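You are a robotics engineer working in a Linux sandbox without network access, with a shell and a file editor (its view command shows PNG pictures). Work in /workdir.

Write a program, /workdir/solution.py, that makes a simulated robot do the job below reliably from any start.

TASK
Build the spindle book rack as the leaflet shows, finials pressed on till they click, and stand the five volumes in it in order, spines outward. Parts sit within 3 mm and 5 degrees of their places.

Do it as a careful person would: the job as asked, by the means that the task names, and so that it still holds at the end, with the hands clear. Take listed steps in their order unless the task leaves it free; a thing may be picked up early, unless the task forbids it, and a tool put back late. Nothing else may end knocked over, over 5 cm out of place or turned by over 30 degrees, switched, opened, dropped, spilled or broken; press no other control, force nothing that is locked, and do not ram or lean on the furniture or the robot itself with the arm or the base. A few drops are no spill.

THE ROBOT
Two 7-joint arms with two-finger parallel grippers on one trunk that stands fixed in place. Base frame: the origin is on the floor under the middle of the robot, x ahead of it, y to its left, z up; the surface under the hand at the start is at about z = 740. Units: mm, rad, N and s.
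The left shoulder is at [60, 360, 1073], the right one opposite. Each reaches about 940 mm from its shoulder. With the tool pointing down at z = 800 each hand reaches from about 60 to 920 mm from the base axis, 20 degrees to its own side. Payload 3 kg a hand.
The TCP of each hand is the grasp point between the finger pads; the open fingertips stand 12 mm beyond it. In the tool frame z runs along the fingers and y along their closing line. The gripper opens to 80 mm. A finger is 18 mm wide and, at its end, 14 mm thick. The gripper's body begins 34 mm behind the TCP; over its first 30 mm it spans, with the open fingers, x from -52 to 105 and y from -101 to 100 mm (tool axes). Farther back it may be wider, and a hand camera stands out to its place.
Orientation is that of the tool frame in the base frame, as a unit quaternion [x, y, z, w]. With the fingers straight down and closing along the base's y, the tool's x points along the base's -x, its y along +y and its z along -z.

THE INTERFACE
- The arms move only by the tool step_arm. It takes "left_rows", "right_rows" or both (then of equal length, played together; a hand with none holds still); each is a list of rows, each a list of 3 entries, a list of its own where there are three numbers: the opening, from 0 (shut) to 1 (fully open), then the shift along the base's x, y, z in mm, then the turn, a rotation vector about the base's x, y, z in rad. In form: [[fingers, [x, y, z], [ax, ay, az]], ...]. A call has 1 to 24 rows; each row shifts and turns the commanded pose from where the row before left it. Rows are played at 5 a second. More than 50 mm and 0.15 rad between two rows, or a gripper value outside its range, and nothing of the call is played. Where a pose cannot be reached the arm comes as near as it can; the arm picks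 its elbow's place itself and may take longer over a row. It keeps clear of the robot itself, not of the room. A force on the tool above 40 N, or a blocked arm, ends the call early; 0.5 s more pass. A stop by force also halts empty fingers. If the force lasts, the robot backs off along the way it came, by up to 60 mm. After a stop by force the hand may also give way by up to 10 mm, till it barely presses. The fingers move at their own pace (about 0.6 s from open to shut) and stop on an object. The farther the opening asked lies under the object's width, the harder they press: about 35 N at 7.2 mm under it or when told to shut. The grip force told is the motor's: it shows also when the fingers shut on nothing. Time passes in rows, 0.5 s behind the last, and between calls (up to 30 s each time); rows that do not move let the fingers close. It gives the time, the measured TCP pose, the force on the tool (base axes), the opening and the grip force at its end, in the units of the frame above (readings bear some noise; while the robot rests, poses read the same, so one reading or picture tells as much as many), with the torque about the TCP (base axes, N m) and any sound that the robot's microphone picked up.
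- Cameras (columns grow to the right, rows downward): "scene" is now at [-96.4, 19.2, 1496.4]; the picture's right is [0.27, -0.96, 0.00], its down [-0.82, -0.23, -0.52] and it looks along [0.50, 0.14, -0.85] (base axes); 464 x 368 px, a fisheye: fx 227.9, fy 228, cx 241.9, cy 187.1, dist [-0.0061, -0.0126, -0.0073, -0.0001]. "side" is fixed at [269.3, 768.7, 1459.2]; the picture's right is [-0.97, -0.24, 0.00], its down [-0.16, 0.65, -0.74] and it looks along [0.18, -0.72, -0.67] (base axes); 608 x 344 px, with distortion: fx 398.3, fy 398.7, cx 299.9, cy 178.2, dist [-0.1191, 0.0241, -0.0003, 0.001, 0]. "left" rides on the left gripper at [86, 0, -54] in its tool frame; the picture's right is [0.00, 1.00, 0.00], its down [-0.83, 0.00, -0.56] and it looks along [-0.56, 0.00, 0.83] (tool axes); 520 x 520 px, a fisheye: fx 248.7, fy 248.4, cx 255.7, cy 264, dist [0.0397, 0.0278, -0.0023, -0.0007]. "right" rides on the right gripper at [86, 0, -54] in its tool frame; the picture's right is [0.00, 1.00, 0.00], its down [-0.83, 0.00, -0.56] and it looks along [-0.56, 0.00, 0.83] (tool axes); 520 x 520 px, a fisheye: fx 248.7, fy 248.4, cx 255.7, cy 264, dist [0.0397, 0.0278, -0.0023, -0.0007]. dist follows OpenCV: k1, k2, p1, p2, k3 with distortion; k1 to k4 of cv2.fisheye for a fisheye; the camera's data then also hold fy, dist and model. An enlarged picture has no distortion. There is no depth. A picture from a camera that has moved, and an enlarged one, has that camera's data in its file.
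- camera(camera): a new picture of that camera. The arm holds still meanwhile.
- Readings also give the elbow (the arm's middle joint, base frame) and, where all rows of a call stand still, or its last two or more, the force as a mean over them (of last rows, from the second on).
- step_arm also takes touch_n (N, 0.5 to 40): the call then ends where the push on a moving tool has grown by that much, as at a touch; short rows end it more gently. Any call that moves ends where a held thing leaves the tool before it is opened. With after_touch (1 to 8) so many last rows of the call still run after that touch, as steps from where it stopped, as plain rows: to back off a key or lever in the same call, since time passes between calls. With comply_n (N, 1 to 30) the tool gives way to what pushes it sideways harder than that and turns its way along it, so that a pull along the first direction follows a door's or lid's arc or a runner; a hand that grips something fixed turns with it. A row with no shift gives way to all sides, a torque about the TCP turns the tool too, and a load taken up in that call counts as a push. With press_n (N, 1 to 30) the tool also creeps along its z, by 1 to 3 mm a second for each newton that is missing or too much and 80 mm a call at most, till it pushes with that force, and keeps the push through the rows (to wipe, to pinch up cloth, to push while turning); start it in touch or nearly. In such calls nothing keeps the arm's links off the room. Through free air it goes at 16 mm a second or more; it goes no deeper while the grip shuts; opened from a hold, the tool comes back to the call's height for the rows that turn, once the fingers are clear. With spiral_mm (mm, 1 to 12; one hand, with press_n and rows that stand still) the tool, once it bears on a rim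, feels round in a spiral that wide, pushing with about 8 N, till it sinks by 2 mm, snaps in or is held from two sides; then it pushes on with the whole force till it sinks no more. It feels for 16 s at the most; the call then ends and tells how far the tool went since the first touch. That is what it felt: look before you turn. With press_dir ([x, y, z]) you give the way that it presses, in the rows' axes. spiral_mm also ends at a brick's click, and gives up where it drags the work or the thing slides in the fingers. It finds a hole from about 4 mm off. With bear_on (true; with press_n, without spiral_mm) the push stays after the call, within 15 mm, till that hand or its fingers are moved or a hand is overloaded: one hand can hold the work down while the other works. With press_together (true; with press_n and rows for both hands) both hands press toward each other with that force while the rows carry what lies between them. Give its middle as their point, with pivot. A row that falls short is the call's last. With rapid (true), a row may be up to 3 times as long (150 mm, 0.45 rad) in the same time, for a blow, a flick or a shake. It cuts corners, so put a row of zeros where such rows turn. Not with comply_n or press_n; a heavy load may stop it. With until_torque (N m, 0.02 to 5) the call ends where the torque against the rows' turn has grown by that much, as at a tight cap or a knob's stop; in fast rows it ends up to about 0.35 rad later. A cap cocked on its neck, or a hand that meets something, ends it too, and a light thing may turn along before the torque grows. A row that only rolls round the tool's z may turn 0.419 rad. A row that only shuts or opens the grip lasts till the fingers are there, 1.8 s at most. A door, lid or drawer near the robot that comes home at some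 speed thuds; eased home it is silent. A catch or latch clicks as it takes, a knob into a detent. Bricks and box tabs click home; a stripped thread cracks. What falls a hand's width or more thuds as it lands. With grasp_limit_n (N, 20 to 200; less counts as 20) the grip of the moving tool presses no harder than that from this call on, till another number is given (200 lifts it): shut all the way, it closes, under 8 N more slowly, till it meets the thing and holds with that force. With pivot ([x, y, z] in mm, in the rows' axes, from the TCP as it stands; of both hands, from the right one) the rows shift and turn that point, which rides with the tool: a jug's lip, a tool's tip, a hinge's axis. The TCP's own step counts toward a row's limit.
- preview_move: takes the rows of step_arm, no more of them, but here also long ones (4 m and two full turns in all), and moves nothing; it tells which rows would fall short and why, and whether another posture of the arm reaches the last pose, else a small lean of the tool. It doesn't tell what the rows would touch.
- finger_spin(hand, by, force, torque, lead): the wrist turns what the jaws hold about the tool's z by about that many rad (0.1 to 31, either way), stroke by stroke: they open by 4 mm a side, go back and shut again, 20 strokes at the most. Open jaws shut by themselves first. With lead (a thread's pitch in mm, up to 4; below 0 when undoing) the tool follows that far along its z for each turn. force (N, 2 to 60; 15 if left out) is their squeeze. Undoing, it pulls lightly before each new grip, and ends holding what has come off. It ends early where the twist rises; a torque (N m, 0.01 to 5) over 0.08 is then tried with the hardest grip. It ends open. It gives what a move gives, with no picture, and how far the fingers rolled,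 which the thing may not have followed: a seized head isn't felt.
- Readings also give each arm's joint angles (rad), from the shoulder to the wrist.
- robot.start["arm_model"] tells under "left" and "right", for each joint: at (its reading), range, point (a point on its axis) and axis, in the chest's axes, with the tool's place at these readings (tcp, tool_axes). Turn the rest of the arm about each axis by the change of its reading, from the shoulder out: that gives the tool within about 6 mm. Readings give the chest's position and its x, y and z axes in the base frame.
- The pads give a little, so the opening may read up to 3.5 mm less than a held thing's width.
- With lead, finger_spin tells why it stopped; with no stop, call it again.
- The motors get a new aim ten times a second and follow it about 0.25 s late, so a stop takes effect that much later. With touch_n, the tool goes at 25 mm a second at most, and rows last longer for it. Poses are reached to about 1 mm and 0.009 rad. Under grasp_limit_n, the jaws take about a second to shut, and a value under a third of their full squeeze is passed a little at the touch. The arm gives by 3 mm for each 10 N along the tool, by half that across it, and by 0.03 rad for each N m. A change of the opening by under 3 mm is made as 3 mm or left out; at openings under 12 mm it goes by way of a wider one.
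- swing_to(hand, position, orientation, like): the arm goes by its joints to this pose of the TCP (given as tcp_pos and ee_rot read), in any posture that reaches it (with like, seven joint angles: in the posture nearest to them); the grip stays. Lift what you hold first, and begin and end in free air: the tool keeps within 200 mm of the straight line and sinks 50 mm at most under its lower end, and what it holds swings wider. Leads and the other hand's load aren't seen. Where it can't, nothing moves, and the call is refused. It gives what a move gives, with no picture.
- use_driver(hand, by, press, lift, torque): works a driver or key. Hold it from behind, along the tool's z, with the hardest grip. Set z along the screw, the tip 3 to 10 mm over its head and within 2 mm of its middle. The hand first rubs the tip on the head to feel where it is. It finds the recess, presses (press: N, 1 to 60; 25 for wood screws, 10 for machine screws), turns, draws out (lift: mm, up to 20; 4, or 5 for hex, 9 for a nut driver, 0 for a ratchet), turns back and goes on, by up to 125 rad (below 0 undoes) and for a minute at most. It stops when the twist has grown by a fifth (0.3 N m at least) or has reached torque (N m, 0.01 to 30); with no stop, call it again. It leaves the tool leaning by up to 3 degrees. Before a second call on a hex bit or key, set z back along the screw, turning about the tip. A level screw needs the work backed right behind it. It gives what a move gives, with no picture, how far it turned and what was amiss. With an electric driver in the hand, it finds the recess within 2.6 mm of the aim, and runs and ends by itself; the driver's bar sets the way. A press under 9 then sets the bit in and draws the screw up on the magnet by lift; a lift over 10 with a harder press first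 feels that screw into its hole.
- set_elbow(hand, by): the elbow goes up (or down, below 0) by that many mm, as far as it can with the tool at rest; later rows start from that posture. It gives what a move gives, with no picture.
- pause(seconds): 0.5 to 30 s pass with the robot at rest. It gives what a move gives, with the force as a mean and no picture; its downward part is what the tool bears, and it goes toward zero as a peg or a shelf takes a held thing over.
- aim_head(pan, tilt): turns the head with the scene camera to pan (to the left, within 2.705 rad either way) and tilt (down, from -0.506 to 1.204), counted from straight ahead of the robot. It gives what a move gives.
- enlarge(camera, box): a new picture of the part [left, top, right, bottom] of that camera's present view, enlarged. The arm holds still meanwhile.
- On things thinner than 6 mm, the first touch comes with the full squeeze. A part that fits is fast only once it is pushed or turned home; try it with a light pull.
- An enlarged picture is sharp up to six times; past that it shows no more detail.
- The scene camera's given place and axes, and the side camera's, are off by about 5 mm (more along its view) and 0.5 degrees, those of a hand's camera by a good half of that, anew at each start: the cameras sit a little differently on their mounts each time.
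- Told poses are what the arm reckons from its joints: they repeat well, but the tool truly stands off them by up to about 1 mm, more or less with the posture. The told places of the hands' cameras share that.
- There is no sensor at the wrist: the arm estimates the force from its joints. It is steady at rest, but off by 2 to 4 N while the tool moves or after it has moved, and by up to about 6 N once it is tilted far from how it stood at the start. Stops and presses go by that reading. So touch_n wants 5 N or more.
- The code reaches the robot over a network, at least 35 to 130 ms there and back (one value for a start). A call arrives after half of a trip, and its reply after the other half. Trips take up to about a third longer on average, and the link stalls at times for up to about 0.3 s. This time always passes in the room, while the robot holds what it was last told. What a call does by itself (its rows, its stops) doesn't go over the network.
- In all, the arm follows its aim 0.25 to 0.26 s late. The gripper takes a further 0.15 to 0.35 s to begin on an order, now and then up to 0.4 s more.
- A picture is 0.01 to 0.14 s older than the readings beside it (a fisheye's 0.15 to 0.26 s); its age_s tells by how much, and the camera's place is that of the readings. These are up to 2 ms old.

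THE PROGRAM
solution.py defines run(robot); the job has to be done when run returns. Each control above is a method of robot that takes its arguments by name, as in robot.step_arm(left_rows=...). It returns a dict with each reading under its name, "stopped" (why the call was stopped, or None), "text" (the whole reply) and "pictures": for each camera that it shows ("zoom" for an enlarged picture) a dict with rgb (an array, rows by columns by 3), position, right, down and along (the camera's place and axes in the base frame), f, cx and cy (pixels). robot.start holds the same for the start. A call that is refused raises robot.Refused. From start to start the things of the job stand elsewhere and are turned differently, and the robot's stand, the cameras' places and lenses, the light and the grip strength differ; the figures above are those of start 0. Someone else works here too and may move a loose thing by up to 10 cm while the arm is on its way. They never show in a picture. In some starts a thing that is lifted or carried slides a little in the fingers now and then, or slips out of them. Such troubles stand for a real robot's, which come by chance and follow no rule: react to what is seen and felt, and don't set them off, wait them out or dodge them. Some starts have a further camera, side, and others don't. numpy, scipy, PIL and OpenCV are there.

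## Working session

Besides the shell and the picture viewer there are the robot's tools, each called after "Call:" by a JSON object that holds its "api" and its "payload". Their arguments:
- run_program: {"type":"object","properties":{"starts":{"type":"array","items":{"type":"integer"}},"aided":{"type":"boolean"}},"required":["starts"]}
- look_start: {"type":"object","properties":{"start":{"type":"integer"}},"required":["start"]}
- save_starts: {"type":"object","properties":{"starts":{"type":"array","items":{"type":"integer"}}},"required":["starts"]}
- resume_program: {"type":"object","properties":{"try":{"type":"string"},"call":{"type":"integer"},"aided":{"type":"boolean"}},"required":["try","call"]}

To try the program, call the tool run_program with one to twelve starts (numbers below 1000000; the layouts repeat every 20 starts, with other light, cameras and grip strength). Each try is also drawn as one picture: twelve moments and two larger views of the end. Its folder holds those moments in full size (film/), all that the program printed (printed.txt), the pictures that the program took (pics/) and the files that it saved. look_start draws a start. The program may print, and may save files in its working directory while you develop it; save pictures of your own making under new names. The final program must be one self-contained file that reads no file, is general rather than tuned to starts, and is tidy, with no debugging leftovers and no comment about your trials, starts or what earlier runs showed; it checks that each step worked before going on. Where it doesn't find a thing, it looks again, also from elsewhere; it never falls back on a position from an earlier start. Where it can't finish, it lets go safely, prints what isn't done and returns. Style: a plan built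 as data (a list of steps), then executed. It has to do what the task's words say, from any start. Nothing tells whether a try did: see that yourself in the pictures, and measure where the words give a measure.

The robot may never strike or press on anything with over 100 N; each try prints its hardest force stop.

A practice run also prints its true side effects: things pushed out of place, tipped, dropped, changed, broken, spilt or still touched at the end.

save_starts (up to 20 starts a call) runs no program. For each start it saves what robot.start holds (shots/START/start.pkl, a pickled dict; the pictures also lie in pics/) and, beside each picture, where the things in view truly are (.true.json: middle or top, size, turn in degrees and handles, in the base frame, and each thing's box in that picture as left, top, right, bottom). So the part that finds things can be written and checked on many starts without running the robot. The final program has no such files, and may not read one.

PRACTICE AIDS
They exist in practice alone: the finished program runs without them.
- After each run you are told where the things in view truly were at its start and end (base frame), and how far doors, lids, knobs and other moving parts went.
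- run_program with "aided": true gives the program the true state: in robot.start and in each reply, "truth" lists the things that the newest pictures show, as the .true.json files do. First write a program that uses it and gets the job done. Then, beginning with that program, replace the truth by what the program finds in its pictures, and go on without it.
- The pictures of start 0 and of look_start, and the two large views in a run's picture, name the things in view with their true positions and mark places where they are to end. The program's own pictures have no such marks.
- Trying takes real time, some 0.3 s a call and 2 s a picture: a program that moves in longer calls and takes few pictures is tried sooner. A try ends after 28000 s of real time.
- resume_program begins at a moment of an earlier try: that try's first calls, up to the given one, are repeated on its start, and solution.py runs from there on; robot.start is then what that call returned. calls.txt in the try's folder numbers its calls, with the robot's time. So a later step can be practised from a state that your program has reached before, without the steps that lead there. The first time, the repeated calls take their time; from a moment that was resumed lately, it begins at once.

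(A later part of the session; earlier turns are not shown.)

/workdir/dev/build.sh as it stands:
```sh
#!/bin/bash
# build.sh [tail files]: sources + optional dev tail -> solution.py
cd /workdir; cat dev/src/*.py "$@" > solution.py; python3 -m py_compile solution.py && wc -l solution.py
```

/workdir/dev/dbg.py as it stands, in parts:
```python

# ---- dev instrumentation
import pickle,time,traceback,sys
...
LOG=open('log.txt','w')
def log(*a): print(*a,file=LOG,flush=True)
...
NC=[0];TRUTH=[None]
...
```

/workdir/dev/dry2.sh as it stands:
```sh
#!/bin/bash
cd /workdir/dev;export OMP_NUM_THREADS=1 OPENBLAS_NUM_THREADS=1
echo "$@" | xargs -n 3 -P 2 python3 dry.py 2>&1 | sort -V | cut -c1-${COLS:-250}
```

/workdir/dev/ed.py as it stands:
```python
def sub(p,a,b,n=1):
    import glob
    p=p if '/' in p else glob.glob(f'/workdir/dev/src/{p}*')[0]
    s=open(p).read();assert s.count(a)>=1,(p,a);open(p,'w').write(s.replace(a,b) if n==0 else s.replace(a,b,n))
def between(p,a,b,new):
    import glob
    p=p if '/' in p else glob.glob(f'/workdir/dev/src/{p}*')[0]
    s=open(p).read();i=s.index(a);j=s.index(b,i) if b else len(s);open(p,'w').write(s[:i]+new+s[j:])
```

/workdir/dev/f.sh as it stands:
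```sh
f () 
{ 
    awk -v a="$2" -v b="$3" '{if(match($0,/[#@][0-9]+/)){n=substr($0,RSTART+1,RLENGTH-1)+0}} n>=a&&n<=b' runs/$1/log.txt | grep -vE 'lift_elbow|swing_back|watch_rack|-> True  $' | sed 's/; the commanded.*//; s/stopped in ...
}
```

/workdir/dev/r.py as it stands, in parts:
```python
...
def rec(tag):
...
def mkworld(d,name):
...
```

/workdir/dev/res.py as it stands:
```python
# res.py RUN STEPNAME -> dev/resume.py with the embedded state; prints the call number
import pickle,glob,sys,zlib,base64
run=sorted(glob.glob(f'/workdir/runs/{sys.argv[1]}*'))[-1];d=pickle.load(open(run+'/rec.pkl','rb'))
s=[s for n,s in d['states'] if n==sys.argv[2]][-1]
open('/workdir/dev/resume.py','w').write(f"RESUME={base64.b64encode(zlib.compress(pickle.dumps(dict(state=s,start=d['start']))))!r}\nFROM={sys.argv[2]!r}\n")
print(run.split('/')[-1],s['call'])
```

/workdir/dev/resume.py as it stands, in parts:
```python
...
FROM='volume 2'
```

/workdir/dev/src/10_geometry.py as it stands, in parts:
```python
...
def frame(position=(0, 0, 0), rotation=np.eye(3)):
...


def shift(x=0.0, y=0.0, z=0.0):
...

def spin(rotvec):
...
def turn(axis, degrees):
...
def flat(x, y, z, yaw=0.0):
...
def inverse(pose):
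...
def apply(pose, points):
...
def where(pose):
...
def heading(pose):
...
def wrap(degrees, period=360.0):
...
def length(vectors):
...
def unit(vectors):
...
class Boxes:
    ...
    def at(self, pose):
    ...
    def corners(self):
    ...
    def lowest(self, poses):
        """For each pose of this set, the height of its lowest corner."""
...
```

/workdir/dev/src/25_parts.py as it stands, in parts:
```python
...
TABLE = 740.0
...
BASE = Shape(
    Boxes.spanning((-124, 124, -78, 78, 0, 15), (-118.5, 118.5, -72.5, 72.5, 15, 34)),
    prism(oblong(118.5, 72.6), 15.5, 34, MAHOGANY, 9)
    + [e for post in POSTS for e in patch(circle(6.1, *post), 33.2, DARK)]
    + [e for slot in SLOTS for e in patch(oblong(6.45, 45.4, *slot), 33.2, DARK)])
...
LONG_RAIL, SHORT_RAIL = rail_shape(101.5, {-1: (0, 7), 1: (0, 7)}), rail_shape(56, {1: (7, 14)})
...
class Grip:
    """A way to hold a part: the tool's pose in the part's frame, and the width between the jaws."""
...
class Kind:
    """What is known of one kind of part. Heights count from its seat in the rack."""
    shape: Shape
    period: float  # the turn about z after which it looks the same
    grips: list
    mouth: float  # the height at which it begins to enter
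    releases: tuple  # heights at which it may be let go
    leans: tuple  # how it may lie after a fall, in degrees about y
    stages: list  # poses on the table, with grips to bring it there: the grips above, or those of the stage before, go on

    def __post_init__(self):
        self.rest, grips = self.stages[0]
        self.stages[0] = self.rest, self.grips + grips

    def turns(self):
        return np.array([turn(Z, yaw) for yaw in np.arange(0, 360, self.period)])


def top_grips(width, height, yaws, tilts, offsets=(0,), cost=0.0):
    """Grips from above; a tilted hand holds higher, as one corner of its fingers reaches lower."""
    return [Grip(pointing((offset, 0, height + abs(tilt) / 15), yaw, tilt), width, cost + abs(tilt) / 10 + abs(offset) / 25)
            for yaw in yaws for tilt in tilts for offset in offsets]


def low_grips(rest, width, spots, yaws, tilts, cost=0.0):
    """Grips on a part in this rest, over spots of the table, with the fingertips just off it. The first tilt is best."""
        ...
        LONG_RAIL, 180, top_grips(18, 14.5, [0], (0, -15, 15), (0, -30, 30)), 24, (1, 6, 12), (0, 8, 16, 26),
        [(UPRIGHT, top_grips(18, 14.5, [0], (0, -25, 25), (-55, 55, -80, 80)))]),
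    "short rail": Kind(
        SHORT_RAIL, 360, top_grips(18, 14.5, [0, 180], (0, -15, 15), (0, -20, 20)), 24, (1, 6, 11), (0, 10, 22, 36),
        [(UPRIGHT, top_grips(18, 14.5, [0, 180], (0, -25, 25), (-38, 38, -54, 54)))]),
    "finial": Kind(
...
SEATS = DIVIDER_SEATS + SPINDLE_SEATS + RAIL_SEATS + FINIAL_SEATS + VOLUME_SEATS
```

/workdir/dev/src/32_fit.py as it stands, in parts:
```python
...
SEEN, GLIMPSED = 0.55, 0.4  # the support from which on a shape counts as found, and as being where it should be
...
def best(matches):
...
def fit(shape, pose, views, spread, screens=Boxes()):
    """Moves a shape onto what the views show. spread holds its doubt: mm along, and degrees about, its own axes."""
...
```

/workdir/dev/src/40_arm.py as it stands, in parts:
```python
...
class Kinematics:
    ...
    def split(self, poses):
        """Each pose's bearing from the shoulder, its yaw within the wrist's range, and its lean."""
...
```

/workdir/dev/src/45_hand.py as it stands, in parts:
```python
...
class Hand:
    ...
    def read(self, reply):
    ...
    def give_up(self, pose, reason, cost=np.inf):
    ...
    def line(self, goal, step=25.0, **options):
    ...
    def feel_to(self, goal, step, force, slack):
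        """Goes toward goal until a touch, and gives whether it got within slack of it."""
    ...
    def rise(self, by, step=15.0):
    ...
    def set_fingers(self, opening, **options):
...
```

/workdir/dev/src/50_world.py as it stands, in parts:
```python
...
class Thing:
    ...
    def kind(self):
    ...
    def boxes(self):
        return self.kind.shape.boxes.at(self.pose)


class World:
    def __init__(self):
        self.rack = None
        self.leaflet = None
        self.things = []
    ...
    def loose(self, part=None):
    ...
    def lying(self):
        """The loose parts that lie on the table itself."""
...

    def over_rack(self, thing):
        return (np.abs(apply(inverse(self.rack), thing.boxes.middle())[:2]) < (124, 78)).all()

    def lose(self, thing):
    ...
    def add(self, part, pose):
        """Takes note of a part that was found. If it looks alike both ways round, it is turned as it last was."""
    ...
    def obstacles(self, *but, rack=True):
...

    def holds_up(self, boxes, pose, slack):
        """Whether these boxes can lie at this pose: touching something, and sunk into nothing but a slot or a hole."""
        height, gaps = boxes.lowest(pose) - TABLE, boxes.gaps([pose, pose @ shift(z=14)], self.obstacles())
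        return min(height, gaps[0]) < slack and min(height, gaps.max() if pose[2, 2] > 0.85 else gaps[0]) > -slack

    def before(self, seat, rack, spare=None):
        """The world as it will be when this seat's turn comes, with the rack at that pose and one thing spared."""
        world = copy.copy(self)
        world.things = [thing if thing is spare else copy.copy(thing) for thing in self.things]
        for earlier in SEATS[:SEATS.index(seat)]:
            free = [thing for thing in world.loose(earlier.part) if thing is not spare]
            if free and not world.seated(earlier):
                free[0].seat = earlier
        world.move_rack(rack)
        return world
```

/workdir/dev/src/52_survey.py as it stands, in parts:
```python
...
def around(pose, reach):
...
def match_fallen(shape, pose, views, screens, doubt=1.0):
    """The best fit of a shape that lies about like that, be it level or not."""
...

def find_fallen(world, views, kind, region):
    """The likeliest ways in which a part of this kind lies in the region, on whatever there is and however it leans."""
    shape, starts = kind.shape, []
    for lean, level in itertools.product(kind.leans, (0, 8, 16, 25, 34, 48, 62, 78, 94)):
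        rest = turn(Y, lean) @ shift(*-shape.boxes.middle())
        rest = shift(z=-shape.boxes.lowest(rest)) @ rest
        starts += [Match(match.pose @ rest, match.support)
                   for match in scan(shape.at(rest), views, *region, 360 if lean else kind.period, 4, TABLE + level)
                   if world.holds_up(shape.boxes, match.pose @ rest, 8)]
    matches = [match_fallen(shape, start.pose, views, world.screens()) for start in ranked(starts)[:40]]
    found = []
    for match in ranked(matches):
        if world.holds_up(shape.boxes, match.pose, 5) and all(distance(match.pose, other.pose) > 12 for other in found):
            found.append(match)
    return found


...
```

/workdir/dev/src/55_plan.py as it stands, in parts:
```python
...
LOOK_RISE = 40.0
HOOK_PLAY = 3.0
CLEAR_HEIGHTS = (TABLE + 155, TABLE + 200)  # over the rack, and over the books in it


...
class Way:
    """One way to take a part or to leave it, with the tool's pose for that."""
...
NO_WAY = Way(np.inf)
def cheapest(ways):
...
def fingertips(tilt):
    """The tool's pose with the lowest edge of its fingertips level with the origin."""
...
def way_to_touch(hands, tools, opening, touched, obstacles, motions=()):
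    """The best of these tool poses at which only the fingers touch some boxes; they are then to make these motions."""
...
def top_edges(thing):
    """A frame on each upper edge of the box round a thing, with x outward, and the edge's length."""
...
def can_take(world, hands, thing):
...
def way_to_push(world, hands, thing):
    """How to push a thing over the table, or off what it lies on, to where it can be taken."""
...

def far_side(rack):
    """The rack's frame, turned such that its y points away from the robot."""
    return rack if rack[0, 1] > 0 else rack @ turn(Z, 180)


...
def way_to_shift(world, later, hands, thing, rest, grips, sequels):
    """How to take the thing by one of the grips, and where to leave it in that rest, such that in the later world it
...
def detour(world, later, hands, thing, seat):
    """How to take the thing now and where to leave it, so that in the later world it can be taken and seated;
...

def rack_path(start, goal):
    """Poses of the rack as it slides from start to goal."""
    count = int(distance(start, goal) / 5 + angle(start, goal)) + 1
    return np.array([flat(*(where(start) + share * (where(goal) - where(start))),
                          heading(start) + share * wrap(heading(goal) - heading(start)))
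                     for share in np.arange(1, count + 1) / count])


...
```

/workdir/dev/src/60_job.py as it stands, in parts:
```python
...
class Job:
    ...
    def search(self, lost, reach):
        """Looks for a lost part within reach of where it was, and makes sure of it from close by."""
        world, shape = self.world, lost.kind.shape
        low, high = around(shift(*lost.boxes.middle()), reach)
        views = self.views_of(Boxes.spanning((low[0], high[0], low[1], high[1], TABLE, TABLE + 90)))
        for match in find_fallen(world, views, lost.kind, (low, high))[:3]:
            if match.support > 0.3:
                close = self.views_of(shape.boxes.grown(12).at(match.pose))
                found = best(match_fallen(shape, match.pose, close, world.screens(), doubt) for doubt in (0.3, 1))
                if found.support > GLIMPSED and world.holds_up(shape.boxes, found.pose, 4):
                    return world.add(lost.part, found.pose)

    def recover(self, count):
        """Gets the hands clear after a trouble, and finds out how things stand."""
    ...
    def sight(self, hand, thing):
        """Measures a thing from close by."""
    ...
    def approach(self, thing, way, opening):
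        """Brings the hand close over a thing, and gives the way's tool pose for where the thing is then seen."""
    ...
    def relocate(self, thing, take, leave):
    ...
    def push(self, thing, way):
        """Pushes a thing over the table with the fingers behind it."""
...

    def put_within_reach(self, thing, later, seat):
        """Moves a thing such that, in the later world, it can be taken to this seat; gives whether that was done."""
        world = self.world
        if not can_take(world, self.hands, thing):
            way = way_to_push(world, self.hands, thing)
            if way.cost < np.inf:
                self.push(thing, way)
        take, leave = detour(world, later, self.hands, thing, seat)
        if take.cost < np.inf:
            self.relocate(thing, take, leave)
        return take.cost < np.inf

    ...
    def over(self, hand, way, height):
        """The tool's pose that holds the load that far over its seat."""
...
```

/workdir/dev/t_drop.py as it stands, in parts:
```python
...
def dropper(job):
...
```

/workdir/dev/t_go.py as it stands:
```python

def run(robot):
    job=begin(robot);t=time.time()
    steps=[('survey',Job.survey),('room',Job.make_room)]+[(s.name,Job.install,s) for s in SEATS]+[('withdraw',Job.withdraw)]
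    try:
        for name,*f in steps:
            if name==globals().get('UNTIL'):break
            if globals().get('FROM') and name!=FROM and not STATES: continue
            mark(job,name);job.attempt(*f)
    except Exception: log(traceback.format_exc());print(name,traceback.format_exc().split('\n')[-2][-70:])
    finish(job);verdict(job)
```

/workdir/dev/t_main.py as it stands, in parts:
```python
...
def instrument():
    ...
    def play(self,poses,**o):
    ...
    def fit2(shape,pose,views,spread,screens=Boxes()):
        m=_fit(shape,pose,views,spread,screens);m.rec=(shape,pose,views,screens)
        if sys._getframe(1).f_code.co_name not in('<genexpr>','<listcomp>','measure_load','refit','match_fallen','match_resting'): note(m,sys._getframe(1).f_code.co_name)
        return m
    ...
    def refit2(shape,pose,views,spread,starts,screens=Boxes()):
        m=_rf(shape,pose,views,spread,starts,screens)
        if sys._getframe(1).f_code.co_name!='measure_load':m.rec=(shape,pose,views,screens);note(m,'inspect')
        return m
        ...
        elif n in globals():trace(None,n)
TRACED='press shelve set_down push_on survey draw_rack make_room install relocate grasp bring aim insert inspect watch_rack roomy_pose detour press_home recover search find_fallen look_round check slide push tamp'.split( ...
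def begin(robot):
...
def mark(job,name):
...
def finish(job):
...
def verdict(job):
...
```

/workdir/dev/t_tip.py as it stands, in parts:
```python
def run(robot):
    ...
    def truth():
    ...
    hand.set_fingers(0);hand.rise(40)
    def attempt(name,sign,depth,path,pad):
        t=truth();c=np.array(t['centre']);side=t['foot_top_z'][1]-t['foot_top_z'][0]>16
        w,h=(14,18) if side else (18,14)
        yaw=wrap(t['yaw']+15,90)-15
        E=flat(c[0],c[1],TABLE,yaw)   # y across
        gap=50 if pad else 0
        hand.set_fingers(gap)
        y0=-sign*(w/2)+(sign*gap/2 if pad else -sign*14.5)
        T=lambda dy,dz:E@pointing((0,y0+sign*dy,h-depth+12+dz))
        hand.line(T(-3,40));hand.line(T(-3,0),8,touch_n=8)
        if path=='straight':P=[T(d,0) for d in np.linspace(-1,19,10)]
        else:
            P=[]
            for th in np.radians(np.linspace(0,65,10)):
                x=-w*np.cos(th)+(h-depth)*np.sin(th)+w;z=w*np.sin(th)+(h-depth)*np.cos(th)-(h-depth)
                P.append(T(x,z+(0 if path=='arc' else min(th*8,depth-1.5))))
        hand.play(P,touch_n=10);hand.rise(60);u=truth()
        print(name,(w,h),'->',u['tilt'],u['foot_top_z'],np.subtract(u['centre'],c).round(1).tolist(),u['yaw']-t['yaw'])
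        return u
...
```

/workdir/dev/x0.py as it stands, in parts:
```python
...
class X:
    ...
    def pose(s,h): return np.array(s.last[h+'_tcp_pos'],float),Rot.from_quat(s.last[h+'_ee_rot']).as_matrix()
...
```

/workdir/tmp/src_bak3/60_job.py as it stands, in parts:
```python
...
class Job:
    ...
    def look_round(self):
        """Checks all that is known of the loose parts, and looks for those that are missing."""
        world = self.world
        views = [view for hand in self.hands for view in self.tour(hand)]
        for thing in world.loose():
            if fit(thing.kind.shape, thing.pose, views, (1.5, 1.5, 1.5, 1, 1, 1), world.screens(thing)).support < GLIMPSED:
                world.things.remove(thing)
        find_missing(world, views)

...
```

```bash
cd /workdir; dev/py - <<'E'
from ed import *
# ---- parts
sub('25',"""    stages: list  # poses on the table, with grips to bring it there: the grips above, or those of the stage before, go on
""","""    stages: list  # poses on the table, with grips to bring it there: the grips above, or those of the stage before, go on
    rolls: tuple = (0,)  # how else it may lie, in degrees about x
""")
sub('25',"""(-55, 55, -80, 80)))]),""","""(-55, 55, -80, 80)))], (0, 90)),""")
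sub('25',"""(-38, 38, -54, 54)))]),""","""(-38, 38, -54, 54)))], (0, 90)),""")
sub('25',"""        return np.array([turn(Z, yaw) for yaw in np.arange(0, 360, self.period)])
""","""        return np.array([turn(Z, yaw) for yaw in np.arange(0, 360, self.period)])

    def guises(self):
        \"\"\"The turns after which it fills about the same room: a rail's onto its other faces, and end for end.\"\"\"
        middle = shift(*self.shape.boxes.middle())
        turns = itertools.product(range(0, 360, 90), np.arange(0, self.period, 180)) if any(self.rolls) else [(0, 0)]
        return [middle @ turn(X, roll) @ turn(Z, yaw) @ inverse(middle) for roll, yaw in turns]
""")
# ---- world
between('50','    def holds_up(','    def before(','''    def holds_up(self, boxes, pose, slack):
        """Whether these boxes can lie at this pose: touching something, and sunk into nothing but a slot or a hole."""
        height, gaps = boxes.lowest(pose) - TABLE, boxes.gaps([pose, shift(z=8) @ pose, pose @ shift(z=14)], self.obstacles())
        return min(height, gaps[0]) < slack and min(height, gaps.max() if pose[2, 2] > 0.3 else gaps[0]) > -slack

''')
sub('50',"""    def over_rack(self, thing):""","""    def lodged(self, thing):
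        \"\"\"Whether a thing sticks in a slot or a hole of a holder or of the base.\"\"\"
        return thing.kind.shape.boxes.gaps(thing.pose, self.holders.boxes + BASE.boxes.at(self.rack))[0] < -3.5

    def over_rack(self, thing):""")
sub('50',"""        return self.kind.shape.boxes.at(self.pose)
""","""        return self.kind.shape.boxes.at(self.pose)

    @property
    def rolled(self):
        \"\"\"Whether it is a rail that lies on its side.\"\"\"
        return any(self.kind.rolls) and abs(self.pose[2, 1]) > 0.8
""")
# ---- survey
sub('52',"""    for lean, level in itertools.product(kind.leans, (0, 8, 16, 25, 34, 48, 62, 78, 94)):
        rest = turn(Y, lean) @ shift(*-shape.boxes.middle())
""","""    for lean, roll, level in itertools.product(kind.leans, kind.rolls, (0, 8, 16, 25, 34, 48, 62, 78, 94)):
        rest = turn(Y, lean) @ turn(X, roll) @ shift(*-shape.boxes.middle())
""")
sub('52',"360 if lean else kind.period, 4, TABLE + level)","360 if lean or roll else kind.period, 4, TABLE + level)")
sub('52',"""def find_fallen(""","""def find_leaning(world, views, thing):
    \"\"\"Takes note if a thing that stands in a holder was knocked askew there.\"\"\"
    shape, screens = thing.kind.shape, world.screens(thing)
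    steady = fit(shape, thing.pose, views, (1, 1, 1, 0.5, 0.5, 0.5), screens)
    askew = best(fit(shape, thing.pose @ turn(Y, lean), views, (2, 2, 1, 2, 5, 2), screens) for lean in (0, -12, 12))
    if askew.support > max(SEEN, steady.support + 0.15):
        thing.pose = askew.pose


def find_fallen(""")
# ---- plan
sub('55',"""def far_side(rack):""","""def way_to_tip(world, hands, thing):
    \"\"\"How to set a finger's pad against the top of a rail that lies on its side, with room to tip it over.\"\"\"
    edge = max((edge for edge, _ in top_edges(thing)), key=lambda edge: edge[:3, 0] @ thing.pose[:3, 2])
    tools = [edge @ flat(HOOK_PLAY - 25, 0, -5, yaw) @ fingertips(tilt) for yaw in (90, -90) for tilt in (0, -10, -20, -30)]
    sweep = [shift(*-far * edge[:3, 0]) for far in (10, 20, 30)]
    clear = thing.kind.shape.boxes.gaps(np.array(sweep) @ thing.pose, world.obstacles(thing)).min() > 0
    return way_to_touch(hands, tools, 50, thing.boxes, world.obstacles(thing), sweep) if clear and thing in world.lying() else NO_WAY


def far_side(rack):""")
sub('55',"""def rack_path(start, goal):""","""def way_to_lay(world, hands, thing):
    \"\"\"How to take a rail that lies on its side, and where to leave it so, with room to both sides of it.\"\"\"
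    rest = shift(z=9) @ turn(X, 90 * np.sign(thing.pose[2, 1])) @ shift(z=-7)
    grips = low_grips(rest, 14, [(x, 0) for x in (0, -25, 25, -45, 45)], (0, 180), (0, -20, 20))
    return way_to_shift(world, world, hands, thing, rest, grips, [Way(0.0, hand, Grip(grips[0].pose, 70)) for hand in hands])


def rack_path(start, goal):""")
# ---- job
sub('60',"""        for match in find_fallen(world, views, lost.kind, (low, high))[:3]:""","""        for thing in world.loose():
            if world.lodged(thing) and length(thing.boxes.middle()[:2] - lost.boxes.middle()[:2]) < 120:
                find_leaning(world, views, thing)
        for match in find_fallen(world, views, lost.kind, (low, high))[:3]:""")
sub('60',"""                found = best(match_fallen(shape, match.pose, close, world.screens(), doubt) for doubt in (0.3, 1))
""","""                found = best(match_fallen(shape, match.pose @ guise, close, world.screens(), doubt)
                             for guise in lost.kind.guises() for doubt in (0.3, 1))
""")
between('60','    def put_within_reach(','        take, leave = detour(','''    def tip(self, thing, way):
        """Tips a rail from its side onto its foot: a finger's pad takes its upper edge along in an arc."""
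        hand = way.hand
        tool = self.approach(thing, way, way.grip.width)
        if not hand.feel_to(tool, 3, 6, 2.5):
            hand.give_up(tool, f"the fingers did not get beside the {thing.part}", 3)
        ahead = unit(np.cross(Z, np.cross(Z, thing.pose[:3, 2])))
        hand.play([shift(*far * ahead + rise * Z) @ tool for far, rise in ((6, 0), (9, 2.3), (12, 4), (19, 6), (27, 6))], touch_n=10)
        thing.pose = flat(*(where(thing.pose) + 14 * ahead)[:2], TABLE, heading(thing.pose))
        hand.rise(LOOK_RISE)
        self.sight(hand, thing)

    def right(self, thing):
        """Gets a rail that lies on its side onto its foot; gives whether that was done."""
        if way_to_tip(self.world, self.hands, thing).cost == np.inf:
            take, leave = way_to_lay(self.world, self.hands, thing)
            if take.cost < np.inf:
                self.relocate(thing, take, leave)
        way = way_to_tip(self.world, self.hands, thing)
        if way.cost < np.inf:
            self.tip(thing, way)
        return way.cost < np.inf

    def put_within_reach(self, thing, later, seat):
        """Moves a thing such that, in the later world, it can be taken to this seat; gives whether that was done."""
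        world = self.world
        if thing.rolled:
            return self.right(thing)
        if not world.lodged(thing) and not can_take(world, self.hands, thing):
            way = way_to_push(world, self.hands, thing)
            if way.cost < np.inf:
                self.push(thing, way)
''')
E
sed -i "s/push tamp'/push tip right'/; s/!='measure_load':m.rec/ not in('measure_part','measure_finial'):m.rec/; s/'match_fallen','match_resting')/'match_fallen','match_resting','find_leaning')/" dev/t_main.py
python3 dev/res.py 050_start266 'back rail'; grep -n "def heading" -A3 dev/src/10_geometry.py; dev/build.sh >/dev/null; dev/py - <<'E'
from r import *
import time
d=rec('050_start266');W,h=mkworld(d,'back rail');V=d['V']
calls=sorted(x['call'] for x in d['views'])
lost=W.loose('long rail')[0];W.lose(lost)
views=[V[c] for c in calls if 513<c<=530];close=[V[c] for c in calls if 530<c<=547]
def s(m):return f'{LONG_RAIL.boxes.at(m.pose).middle().round(1)} y{heading(m.pose):.0f} top{m.pose[:3,2].round(2)} s{m.support:.2f}'
t=time.time();F=find_fallen(W,views,lost.kind,around(shift(*lost.boxes.middle()),110));print(time.time()-t)
for m in F[:3]:print(s(m))
M=[best(match_fallen(LONG_RAIL,F[0].pose@g,close,W.screens(),doubt) for doubt in (.3,1)) for g in lost.kind.guises()]
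for m in M:print(s(m),W.holds_up(LONG_RAIL.boxes,m.pose,4))
W.add('long rail',best(M).pose);t=W.loose('long rail')[0];print(t.rolled)
w=way_to_tip(W,h,t);print(w.cost,w.hand.name,w.tool.round(2))
a,b=way_to_lay(W,h,t);print(a.cost,b.cost,b.target.round(1))
E
```

```text
050_start266 500
61:def heading(pose):
62-    return np.degrees(np.arctan2(pose[1, 0], pose[0, 0]))
63-
64-
26.40566372871399
[ 496.4 -475.2  748.7] y-16 top[-0.27 -0.96 -0.07] s0.63
[ 513.2 -479.7  749. ] y-15 top[-0.26 -0.96 -0.07] s0.47
[ 481.5 -474.3  748.2] y165 top[-0.01  0.03  1.  ] s0.46
[ 496.6 -476.   747.8] y-16 top[-0.27 -0.96 -0.07] s0.63 True
[ 496.4 -477.7  749.3] y-16 top[-0.04 -0.08 -1.  ] s0.45 True
[ 494.8 -481.   747.2] y-16 top[0.27 0.96 0.07] s0.46 True
[ 495.5 -476.7  745.5] y-16 top[ 0.   -0.07  1.  ] s0.41 False
True
1.2423558809902915 right [[  -0.96    0.27    0.    499.62]
 [   0.27    0.96   -0.   -464.6 ]
 [  -0.      0.     -1.    764.87]
 [   0.      0.      0.      1.  ]]
1.909511418786837 1.181755348863985 [[   1.    0.    0.  530.]
 [   0.    0.   -1. -393.]
 [   0.    1.    0.  749.]
 [   0.    0.    0.    1.]]
```

```bash
cd /workdir; cat > dev/t_stress.py <<'E'
ODDS={'divider':.25,'spindle':.2,'long rail':.5,'short rail':.35,'finial':.08,'volume':.15}
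def run(robot):
    job=begin(robot);dropper(job);rng=np.random.default_rng(int(abs(robot.start['pictures']['scene']['rgb'][::40,::40].sum())))
    steps=[('survey',Job.survey),('room',Job.make_room)]+[(s.name,Job.install,s) for s in SEATS]+[('withdraw',Job.withdraw)]
    try:
        for name,*f in steps:
            if name==globals().get('UNTIL'):break
            if globals().get('FROM') and name!=FROM and not STATES: continue
            DROP.clear()
            if len(f)>1 and rng.random()<ODDS.get(f[1].part,ODDS['volume']):DROP['at']=rng.random()
            mark(job,name);job.attempt(*f)
    except Exception: log(traceback.format_exc());print(name,traceback.format_exc().split('\n')[-2][-70:])
    finish(job);verdict(job)
E
cat > tmp/t_lose.py <<'E'
_begin=begin
def begin(robot):
    job=_begin(robot);NC[0]=513
    for h in job.hands:h.opening=h.gap
    job.world.lose(job.world.loose('long rail')[0]);job.recover(0);return job
UNTIL='left rail'
E
dev/build.sh dev/dbg.py dev/t_main.py dev/resume.py tmp/t_lose.py dev/t_go.py
```

```text
2457 solution.py
```

Call:
{"api": "resume_program", "payload": {"try": "050_start266", "call": 513, "aided": true}}

```text
start 266: the program ran to its end; ended at 1361 s after 395 calls; force stops 0; side effects: none; picture: runs/053_start266/film.png
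truly, at the start (base frame, mm): rack base middle [582.0, 58.0, 757.0], turned -92.0 degrees; spindle middle [645.0, -110.0, 796.0], turned 0.0 degrees; spindle middle [645.0, -160.0, 796.0], turned 0.0 degrees; spindle middle [645.0, -210.0, 796.0], turned 0.0 degrees; spindle middle [645.0, -260.0, 796.0], turned 0.0 degrees; long rail middle [454.0, 96.0, 747.0], turned -101.0 degrees; short rail middle [383.0, 153.0, 747.0], turned -175.0 degrees; short rail middle [374.0, -89.0, 747.0], turned 49.0 degrees; divider middle [549.0, -152.0, 784.0], turned -94.0 degrees; divider middle [545.0, -200.0, 784.0], turned -94.0 degrees; divider middle [542.0, -248.0, 784.0], turned -94.0 degrees; divider middle [539.0, -296.0, 784.0], turned -94.0 degrees; red volume middle [605.0, 395.0, 817.0], turned -90.0 degrees; blue volume middle [469.0, 296.0, 817.0], turned -90.0 degrees; yellow volume middle [605.0, 329.0, 817.0], turned -90.0 degrees; green volume middle [605.0, 263.0, 817.0], turned -90.0 degrees
truly, at the end (base frame, mm): rack base middle [540.0, 60.0, 757.0], turned -91.0 degrees; spindle middle [485.0, 163.0, 808.0], turned -15.0 degrees; spindle middle [482.0, -41.0, 808.0], turned 30.0 degrees; spindle middle [594.0, -43.0, 808.0], turned 14.0 degrees; spindle middle [597.0, 161.0, 808.0], turned 30.0 degrees; long rail middle [596.0, 59.0, 839.0], turned -91.0 degrees; short rail middle [383.0, 153.0, 747.0], turned -175.0 degrees; short rail middle [374.0, -89.0, 747.0], turned 49.0 degrees; divider middle [532.0, 41.0, 796.0], turned -91.0 degrees; divider middle [531.0, 1.0, 796.0], turned -91.0 degrees; divider middle [532.0, 80.0, 796.0], turned -91.0 degrees; divider middle [532.0, 119.0, 796.0], turned -91.0 degrees; red volume middle [605.0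, 395.0, 817.0], turned -90.0 degrees; blue volume middle [469.0, 296.0, 817.0], turned -90.0 degrees; yellow volume middle [605.0, 329.0, 817.0], turned -90.0 degrees; green volume middle [605.0, 263.0, 817.0], turned -90.0 degrees
off: left rail:[11.3, -158.5, -92.0]t0 right rail:[50.4, -163.3, -92.0]t0 volume 1:[-257.7, 67.1, -28.0]t0 volume 2:[-195.5, -67.1, -28.0]t0 6 clicks 0 167 MB
```

```bash
cd /workdir; . dev/f.sh; f 053_start266 0 2000 130 | grep -v "inspect @\|load @\|re_rack" | cut -c1-120 | head -70
```

```text
#513 recover 0
 #515 search long rail(500.2,-459.7,741.4|-15.2) 110
  #532 find_fallen (.,.)
   -> M(497.2,-471.2,748.6|-15.7) s0.71t94 M(476.1,-479.8,747.3|164.2) s0.50t86 M(475.0,-464.7,748.8|-15.5) s0.47t93  (2
  search @549 s0.68 d[0.3,0.8,0.2] r[-2.5,-0.0,-0.3]
#549 install back rail
 #595 right long rail(497.4,-471.5,749.4|-15.7)
  #595 tip long rail(497.4,-471.5,749.4|-15.7) Way[right c1.2 [500.0,-464.0,765.0] yaw-16 lean[0.0,0.0] rel0.0]
   resting @605 s0.77 d[-0.8,-0.2,0.1] r[0.0,0.0,-0.0]
   resting @611 s0.34 d[-0.3,-4.2,-0.4] r[0.0,0.0,0.0]
   !! the long rail is not where it was
  !! the long rail is not where it was
 !! the long rail is not where it was
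#611 recover 0
 #613 search long rail(500.5,-457.9,740.0|-15.7) 110
  #634 find_fallen (.,.)
   -> M(501.5,-455.2,749.5|-15.4) s0.65t89 M(516.0,-458.7,751.2|-15.3) s0.49t83 M(484.6,-450.1,751.2|-15.3) s0.47t83  (3
  search @651 s0.65 d[0.0,-0.8,-0.2] r[2.8,0.0,0.4]
#651 install back rail
 #651 right long rail(501.6,-455.0,748.7|-15.4)
  #651 tip long rail(501.6,-455.0,748.7|-15.4) Way[right c1.2 [504.0,-447.0,765.0] yaw-15 lean[0.0,0.0] rel0.0]
   resting @657 s0.82 d[-0.7,0.0,0.0] r[0.0,0.1,-0.0]
   resting @663 s0.35 d[-0.3,-4.3,0.0] r[0.0,0.0,3.0]
   !! the long rail is not where it was
  !! the long rail is not where it was
 !! the long rail is not where it was
#663 recover 1
 #665 search long rail(504.6,-441.3,740.0|-15.3) 150
  #682 find_fallen (.,.)
   -> M(505.2,-439.3,748.3|-12.3) s0.67t92 M(522.5,-449.0,742.1|-12.2) s0.51t1 M(486.1,-441.4,742.4|167.9) s0.48t2  (38s
  search @699 s0.64 d[0.1,0.6,-0.3] r[-0.1,0.0,0.1]
#699 install back rail
 #699 right long rail(505.3,-439.1,749.0|-12.3)
  #699 tip long rail(505.3,-439.1,749.0|-12.3) Way[right c1.2 [507.0,-431.0,765.0] yaw-12 lean[0.0,0.0] rel0.0]
   resting @705 s0.78 d[-0.4,0.0,-0.0] r[0.0,0.1,-0.0]
   resting @711 s0.36 d[-0.7,-8.7,0.2] r[0.0,0.0,1.2]
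   !! the long rail is not where it was
  !! the long rail is not where it was
 !! the long rail is not where it was
#711 recover 2
 #713 search long rail(507.9,-425.3,740.0|-12.2) 190
  #730 find_fallen (.,.)
   -> M(507.1,-427.4,748.7|-10.9) s0.67t89 M(519.0,-429.3,750.2|-10.3) s0.52t83 M(488.0,-430.0,743.9|169.0) s0.48t2  (46
  search @747 s0.63 d[-0.1,0.6,-0.4] r[2.8,0.1,-0.2]
#747 install back rail
 #747 right long rail(507.1,-426.9,749.2|-10.8)
  #747 tip long rail(507.1,-426.9,749.2|-10.8) Way[right c1.2 [509.0,-419.0,765.0] yaw-11 lean[0.0,0.0] rel0.0]
   resting @753 s0.81 d[-0.1,0.1,0.2] r[-0.0,0.1,-0.0]
   resting @759 s0.36 d[-0.3,-6.1,-0.3] r[0.0,0.0,-1.3]
   !! the long rail is not where it was
  !! the long rail is not where it was
 !! the long rail is not where it was
#759 recover 3
 #761 search long rail(509.6,-413.3,740.0|-10.7) 110
  #778 find_fallen (.,.)
   -> M(510.3,-411.9,748.5|-11.8) s0.70t96 M(522.9,-414.9,751.5|-11.6) s0.51t81 M(489.9,-421.9,747.1|168.2) s0.49t84  (2
  search @799 s0.67 d[-0.0,0.3,0.2] r[-2.2,-0.0,0.1]
#799 install back rail
 #799 right long rail(510.3,-412.2,748.8|-11.8)
  #799 tip long rail(510.3,-412.2,748.8|-11.8) Way[right c1.2 [512.0,-405.0,765.0] yaw-12 lean[0.0,0.0] rel0.0]
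   resting @805 s0.80 d[-0.6,0.0,0.2] r[0.0,0.2,-0.0]
   resting @811 s0.36 d[0.1,-8.2,-0.2] r[0.0,0.0,-0.1]
   !! the long rail is not where it was
  !! the long rail is not where it was
 !! the long rail is not where it was
#811 recover 4
 #813 search long rail(512.4,-398.5,740.0|-11.7) 150
  #830 find_fallen (.,.)
   -> M(512.3,-399.9,748.6|-11.7) s0.67t96 M(524.3,-402.2,752.2|-11.6) s0.52t81 M(528.4,-409.6,743.1|168.4) s0.52t0  (35
  search @847 s0.62 d[0.1,0.8,0.0] r[-3.4,0.0,0.2]
```

```bash
cd /workdir; dev/py - <<'E'
s=open('dev/t_tip.py').read()
a=s.index('    def attempt(');b=s.index('AM=')
s=s[:a]+'''    def attempt(sign,e,deep,end,tilt=0):
        t=truth();c=np.array(t['centre']);side=t['foot_top_z'][1]-t['foot_top_z'][0]>16
        w,h=(14,18) if side else (18,14)
        E=flat(c[0],c[1],TABLE,wrap(t['yaw']+15,90)-15);gap=50
        hand.set_fingers(gap)
        T=lambda x,z:E@shift(0,sign*(w/2+x-gap/2),z)@fingertips(tilt)
        hand.line(T(-e,h+40));hand.line(T(-e,h+3),8)
        P=[T(-e,h),T(-e,h-deep),T(-e,h-deep)]+[T(-e*np.cos(a)+h*np.sin(a),e*np.sin(a)+h*np.cos(a)-deep) for a in np.radians(np.linspace(0,end,10))]
        r=hand.play(P+[P[-1]@shift(0,0,0)],touch_n=20);hand.rise(60);u=truth()
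        print((sign,e,deep,end,tilt),(w,h),'->',u['tilt'],u['foot_top_z'][1],np.subtract(u['centre'],c).round(1).tolist(),u['yaw']-t['yaw'],r and 'STOP')
    for a in [(1,4,2,60),(1,4,2,70),(-1,4,2,60),(-1,3,2,70),(1,3,1,60),(1,5,2,70),(-1,5,3,60),(-1,4,3,75),(1,2,2,60,-20),(1,4,2,70,-20),(-1,4,2,70),(-1,4,2,70)]:
        attempt(*a)
'''+s[b:]
open('dev/t_tip.py','w').write(s)
E
dev/build.sh dev/t_tip.py
```

```text
2283 solution.py
```

Call:
{"api": "resume_program", "payload": {"try": "050_start266", "call": 513, "aided": true}}

```text
start 266: the program ran to its end; ended at 858 s after 87 calls; force stops 0; side effects: none; picture: runs/054_start266/film.png
truly, at the start (base frame, mm): rack base middle [582.0, 58.0, 757.0], turned -92.0 degrees; spindle middle [645.0, -110.0, 796.0], turned 0.0 degrees; spindle middle [645.0, -160.0, 796.0], turned 0.0 degrees; spindle middle [645.0, -210.0, 796.0], turned 0.0 degrees; spindle middle [645.0, -260.0, 796.0], turned 0.0 degrees; long rail middle [454.0, 96.0, 747.0], turned -101.0 degrees; short rail middle [383.0, 153.0, 747.0], turned -175.0 degrees; short rail middle [374.0, -89.0, 747.0], turned 49.0 degrees; divider middle [549.0, -152.0, 784.0], turned -94.0 degrees; divider middle [545.0, -200.0, 784.0], turned -94.0 degrees; divider middle [542.0, -248.0, 784.0], turned -94.0 degrees; divider middle [539.0, -296.0, 784.0], turned -94.0 degrees; red volume middle [605.0, 395.0, 817.0], turned -90.0 degrees; blue volume middle [469.0, 296.0, 817.0], turned -90.0 degrees; yellow volume middle [605.0, 329.0, 817.0], turned -90.0 degrees; green volume middle [605.0, 263.0, 817.0], turned -90.0 degrees
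truly, at the end (base frame, mm): rack base middle [540.0, 60.0, 757.0], turned -91.0 degrees; spindle middle [485.0, 163.0, 808.0], turned -15.0 degrees; spindle middle [482.0, -41.0, 808.0], turned 30.0 degrees; spindle middle [594.0, -43.0, 808.0], turned 15.0 degrees; spindle middle [597.0, 161.0, 808.0], turned 30.0 degrees; long rail middle [498.0, -456.0, 747.0], turned 174.0 degrees; short rail middle [383.0, 153.0, 747.0], turned -175.0 degrees; short rail middle [374.0, -89.0, 747.0], turned 49.0 degrees; divider middle [532.0, 41.0, 796.0], turned -91.0 degrees; divider middle [531.0, 1.0, 796.0], turned -91.0 degrees; divider middle [532.0, 80.0, 796.0], turned -91.0 degrees; divider middle [532.0, 119.0, 796.0], turned -91.0 degrees; red volume middle [605.0, 395.0, 817.0], turned -90.0 degrees; blue volume middle [469.0, 296.0, 817.0], turned -90.0 degrees; yellow volume middle [605.0, 329.0, 817.0], turned -90.0 degrees; green volume middle [605.0, 263.0, 817.0], turned -90.0 degrees
(1, 4, 2, 60, 0) (14, 18) -> 0 754.0 [2.0, 7.0, -2.0] 2.0 None
(1, 4, 2, 70, 0) (18, 14) -> 90 758.0 [2.0, 11.0, 2.0] 1.0 None
(-1, 4, 2, 60, 0) (14, 18) -> 0 754.0 [-1.0, -7.0, -2.0] 0.0 None
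(-1, 3, 2, 70, 0) (18, 14) -> 0 754.0 [0.0, 2.0, 0.0] 2.0 None
(1, 3, 1, 60, 0) (18, 14) -> 0 754.0 [0.0, 0.0, 0.0] 0.0 None
(1, 5, 2, 70, 0) (18, 14) -> 90 758.0 [2.0, 11.0, 2.0] 0.0 None
(-1, 5, 3, 60, 0) (14, 18) -> 0 754.0 [-2.0, -6.0, -2.0] -1.0 None
(-1, 4, 3, 75, 0) (18, 14) -> 90 758.0 [-2.0, -7.0, 2.0] -1.0 None
(1, 2, 2, 60, -20) (14, 18) -> 0 754.0 [2.0, 7.0, -2.0] 2.0 None
(1, 4, 2, 70, -20) (18, 14) -> 90 758.0 [1.0, 9.0, 2.0] 2.0 None
(-1, 4, 2, 70, 0) (14, 18) -> 0 754.0 [-1.0, -6.0, -2.0] 2.0 None
(-1, 4, 2, 70, 0) (18, 14) -> 0 754.0 [0.0, 1.0, 0.0] 1.0 None
```

```bash
cd /workdir; dev/py - <<'E'
from ed import *
sub('50','''        """Whether it is a rail that lies on its side."""
        return any(self.kind.rolls) and abs(self.pose[2, 1]) > 0.8''','''        """Whether it is a rail that lies on its side or on its back."""
        return any(self.kind.rolls) and self.pose[2, 2] < 0.5''')
between('55','def way_to_tip(','def far_side(','''def way_to_roll(world, hands, thing):
    """How to set a fingertip on an upper edge of a rolled rail, to drag it over toward its foot; the target is that edge."""
    obstacles, ways = world.obstacles(thing), []
    for edge, span in top_edges(thing) if thing in world.lying() else ():
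        drag = shift(*20 * edge[:3, 0])
        if span > 50 and edge[:3, 0] @ thing.pose[:3, 2] < 0.5 and thing.boxes.gaps(drag, obstacles)[0] > 0:
            tools = [edge @ flat(-ROLL_HOLD - 25, 0, 0, yaw) @ fingertips(tilt) for yaw in (90, -90) for tilt in (0, -10, -20, -30)]
            ways.append(way_to_touch(hands, tools, 50, thing.boxes, obstacles, [shift(z=-10) @ drag]))
            ways[-1].target = edge
    return cheapest(ways)


''')
sub('55',"HOOK_PLAY = 3.0\n","HOOK_PLAY = 3.0\nROLL_HOLD = 5.0  # how far a fingertip reaches over a rail's edge to roll it\n")
between('55','def way_to_lay(','def rack_path(','''def way_to_lay(world, hands, thing):
    """How to take a rolled rail, and where to leave it on the same face, with room to both sides of it."""
    rest = turn(X, 90 * round(np.arctan2(*thing.pose[2, 1:3]) / (np.pi / 2))) @ shift(z=-7)
    _, width, height = np.ptp(thing.kind.shape.boxes.at(rest).corners(), axis=0)
    rest = shift(z=height / 2) @ rest
    grips = low_grips(rest, width, [(x, 0) for x in (0, -25, 25, -45, 45)], (0, 180), (0, -20, 20))
    return way_to_shift(world, world, hands, thing, rest, grips, [Way(0.0, hand, Grip(grips[0].pose, 70)) for hand in hands])


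''')
between('60','    def tip(','    def put_within_reach(','''    def roll(self, thing, way):
        """Rolls a rail onto its next face: a fingertip bears on its edge and follows that down, as its foot slips back."""
        hand, edge, height = way.hand, inverse(thing.pose) @ way.target, way.target[2, 3] - TABLE
        tool = self.approach(thing, way, way.grip.width)
        if not hand.feel_to(tool, 3, 6, 2.5):
            hand.give_up(tool, f"the finger did not get onto the {thing.part}", 3)
        pivot = thing.pose @ edge @ shift(z=-height)
        arc = np.array([apply(pivot @ turn(Y, swing), (-ROLL_HOLD, 0, height)) for swing in (0, 0, *range(0, 71, 7))])
        hand.play([shift(*point - arc[0] - 3 * Z) @ tool for point in arc], touch_n=20)
        thing.pose = pivot @ shift(-8) @ turn(Y, 90) @ inverse(pivot) @ thing.pose
        hand.rise(LOOK_RISE + 10)
        self.sight(hand, thing)

    def right(self, thing):
        """Gets a rolled rail a face nearer to its foot; gives whether that was done."""
        if way_to_roll(self.world, self.hands, thing).cost == np.inf:
            take, leave = way_to_lay(self.world, self.hands, thing)
            if take.cost < np.inf:
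                self.relocate(thing, take, leave)
        way = way_to_roll(self.world, self.hands, thing)
        if way.cost < np.inf:
            self.roll(thing, way)
        return way.cost < np.inf

''')
E
sed -i "s/push tip right'/push roll right'/" dev/t_main.py; dev/build.sh dev/dbg.py dev/t_main.py dev/resume.py tmp/t_lose.py dev/t_go.py
```

```text
2464 solution.py
```

Call:
{"api": "resume_program", "payload": {"try": "050_start266", "call": 513, "aided": true}}

```text
start 266: the program ran to its end; ended at 965 s after 156 calls; force stops 0; side effects: none; picture: runs/055_start266/film.png
truly, at the start (base frame, mm): rack base middle [582.0, 58.0, 757.0], turned -92.0 degrees; spindle middle [645.0, -110.0, 796.0], turned 0.0 degrees; spindle middle [645.0, -160.0, 796.0], turned 0.0 degrees; spindle middle [645.0, -210.0, 796.0], turned 0.0 degrees; spindle middle [645.0, -260.0, 796.0], turned 0.0 degrees; long rail middle [454.0, 96.0, 747.0], turned -101.0 degrees; short rail middle [383.0, 153.0, 747.0], turned -175.0 degrees; short rail middle [374.0, -89.0, 747.0], turned 49.0 degrees; divider middle [549.0, -152.0, 784.0], turned -94.0 degrees; divider middle [545.0, -200.0, 784.0], turned -94.0 degrees; divider middle [542.0, -248.0, 784.0], turned -94.0 degrees; divider middle [539.0, -296.0, 784.0], turned -94.0 degrees; red volume middle [605.0, 395.0, 817.0], turned -90.0 degrees; blue volume middle [469.0, 296.0, 817.0], turned -90.0 degrees; yellow volume middle [605.0, 329.0, 817.0], turned -90.0 degrees; green volume middle [605.0, 263.0, 817.0], turned -90.0 degrees
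truly, at the end (base frame, mm): rack base middle [540.0, 60.0, 757.0], turned -91.0 degrees; spindle middle [485.0, 163.0, 808.0], turned -15.0 degrees; spindle middle [482.0, -41.0, 808.0], turned 30.0 degrees; spindle middle [594.0, -43.0, 808.0], turned 14.0 degrees; spindle middle [597.0, 161.0, 808.0], turned 31.0 degrees; long rail middle [595.0, 59.0, 839.0], turned -91.0 degrees; short rail middle [383.0, 153.0, 747.0], turned -175.0 degrees; short rail middle [374.0, -89.0, 747.0], turned 49.0 degrees; divider middle [532.0, 41.0, 796.0], turned -91.0 degrees; divider middle [531.0, 1.0, 796.0], turned -91.0 degrees; divider middle [532.0, 80.0, 796.0], turned -91.0 degrees; divider middle [532.0, 119.0, 796.0], turned -91.0 degrees; red volume middle [605.0, 395.0, 817.0], turned -90.0 degrees; blue volume middle [469.0, 296.0, 817.0], turned -90.0 degrees; yellow volume middle [605.0, 329.0, 817.0], turned -90.0 degrees; green volume middle [605.0, 263.0, 817.0], turned -90.0 degrees
off: left rail:[11.3, -158.5, -92.0]t0 right rail:[50.4, -163.3, -92.0]t0 volume 1:[-257.7, 67.1, -28.0]t0 volume 2:[-195.5, -67.1, -28.0]t0 6 clicks 0 156 MB
```

```bash
cd /workdir; . dev/f.sh; f 055_start266 0 2000 130 | grep -v "inspect @\|re_rack" | cut -c1-120 | head -40; dev/build.sh dev/dbg.py dev/t_main.py dev/t_drop.py dev/t_stress.py
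```

```text
#513 recover 0
 #515 search long rail(500.2,-459.7,741.4|-15.2) 110
  #532 find_fallen (.,.)
   -> M(497.0,-471.4,748.5|-15.7) s0.70t94 M(477.0,-480.3,746.7|164.2) s0.48t86 M(514.2,-476.0,748.4|-15.7) s0.48t94  (2
  search @549 s0.65 d[0.4,-0.0,0.1] r[-0.7,0.0,0.2]
#549 install back rail
 #598 right long rail(497.3,-471.6,748.4|-15.7)
  #598 roll long rail(497.3,-471.6,748.4|-15.7) Way[right c1.2 [489.0,-500.0,770.0] yaw-16 lean[0.0,0.0] rel0.0]
   resting @604 s0.64 d[-0.8,0.4,-0.6] r[-0.0,-0.3,0.0]
   resting @610 s0.71 d[-0.5,-0.2,0.1] r[0.0,-0.0,-0.3]
 #610 grasp long rail(496.5,-469.8,741.0|-16.0) Way[right c5.5 [496.0,-471.0,755.0] yaw-16 lean[4.0,0.0] rel0.0]
  resting @614 s0.68 d[-0.1,-0.3,-0.2] r[0.0,-0.0,-0.1]
  -> None gap17.3 
 #618 bring right back rail
   load @624 s0.71 d[0.1,0.1,-0.3] r[-0.0,-0.0,-0.0] T[-0.3,-0.1,-2.0] y-0 t1
  -> Way[right c3.6 [595.0,59.0,854.0] yaw89 lean[0.0,-0.0] rel6]  
 #624 aim right back rail Way[right c3.6 [595.0,59.0,854.0] yaw89 lean[0.0,-0.0] rel6]
  load @628 s0.62 d[0.2,-0.2,0.4] r[0.0,-0.0,0.0] T[0.3,-0.2,-3.0] y0 t1
  load @631 s0.66 d[-0.0,0.1,-0.4] r[-0.0,0.0,0.0] T[-0.3,0.2,-2.4] y-0 t1
  load @634 s0.63 d[0.1,0.1,0.3] r[-0.0,-0.0,0.0] T[0.2,-0.3,-2.0] y-0 t1
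 #634 insert right Way[right c3.6 [595.0,59.0,854.0] yaw89 lean[0.0,-0.0] rel6]
   #636 step_arm {'touch_n': 14} STOP row 7 (right hand): the force on the tool changed by as much as was asked
  load @638 s0.74 d[1.3,-0.0,2.5] r[-0.0,-7.2,-0.0] T[0.0,-0.9,-3.3] y-0 t6
   #640 step_arm {'touch_n': 14} STOP row 7 (right hand): the force on the tool changed by as much as was asked
  load @642 s0.62 d[-1.4,-0.1,1.3] r[-0.0,4.4,0.0] T[0.2,-0.3,-4.7] y-0 t6
  load @646 s0.64 d[0.4,-0.1,-0.2] r[-0.0,-1.8,0.0] T[-0.2,0.2,-4.6] y-0 t1
  -> True F[0.8,0.1,1.3] gap17.3 
 #648 inspect right back rail
  -> (-1.7,-0.2,10.6|0.2)  
 #650 press back rail
  #661 inspect left back rail
   -> (0.3,-0.0,-0.2|0.0)  
   #665 step_arm {'touch_n': 12} STOP row 15 (left hand): the force on the tool changed by as much as was asked
  #666 inspect left back rail
   -> (0.2,-0.0,-0.5|0.1)  
  -> (0.91,(0.2,-0.0,-0.5|0.1))  
FINAL divider 1 [-0.1,-1.0,0.0] 0
FINAL divider 2 [-0.3,-0.3,0.0] 0
FINAL divider 3 [-0.5,0.3,0.0] 0
FINAL divider 4 [0.3,0.0,0.0] 0
2474 solution.py
```

```bash
cd /workdir; dev/py - <<'E'
from ed import *
sub('52',"""def find_leaning(""",'''def levelled(shape, pose):
    """The pose of a flat-sided shape, set squarely on the table if it is nearly so."""
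    up = max(np.r_[pose[:3, :3].T, -pose[:3, :3].T], key=lambda axis: axis[2])
    middle = shift(*apply(pose, shape.boxes.middle()))
    level = middle @ frame(rotation=spin(np.cross(up, Z))) @ inverse(middle) @ pose
    height = shape.boxes.lowest(level) - TABLE
    return shift(z=-height) @ level if up[2] > 0.993 and abs(height) < 3 and not shape.turned else pose


def find_leaning(''')
sub('60',"return world.add(lost.part, found.pose)","return world.add(lost.part, levelled(shape, found.pose))")
E
dev/build.sh >/dev/null; dev/py - <<'E'
from r import *
print(levelled(LONG_RAIL,flat(500,0,741,20)@turn(X,4)).round(2))
E
dev/dry2.sh 0 2>&1 | tail -3; dev/build.sh dev/dbg.py dev/t_main.py dev/t_drop.py dev/t_stress.py
```

```text
[[  0.94  -0.34   0.   500.17]
 [  0.34   0.94  -0.    -0.46]
 [  0.     0.     1.   740.  ]
 [  0.     0.     0.     1.  ]]
0 ok 41s drawn 21 ~long  ~finia ~finia ~finia
2483 solution.py
```

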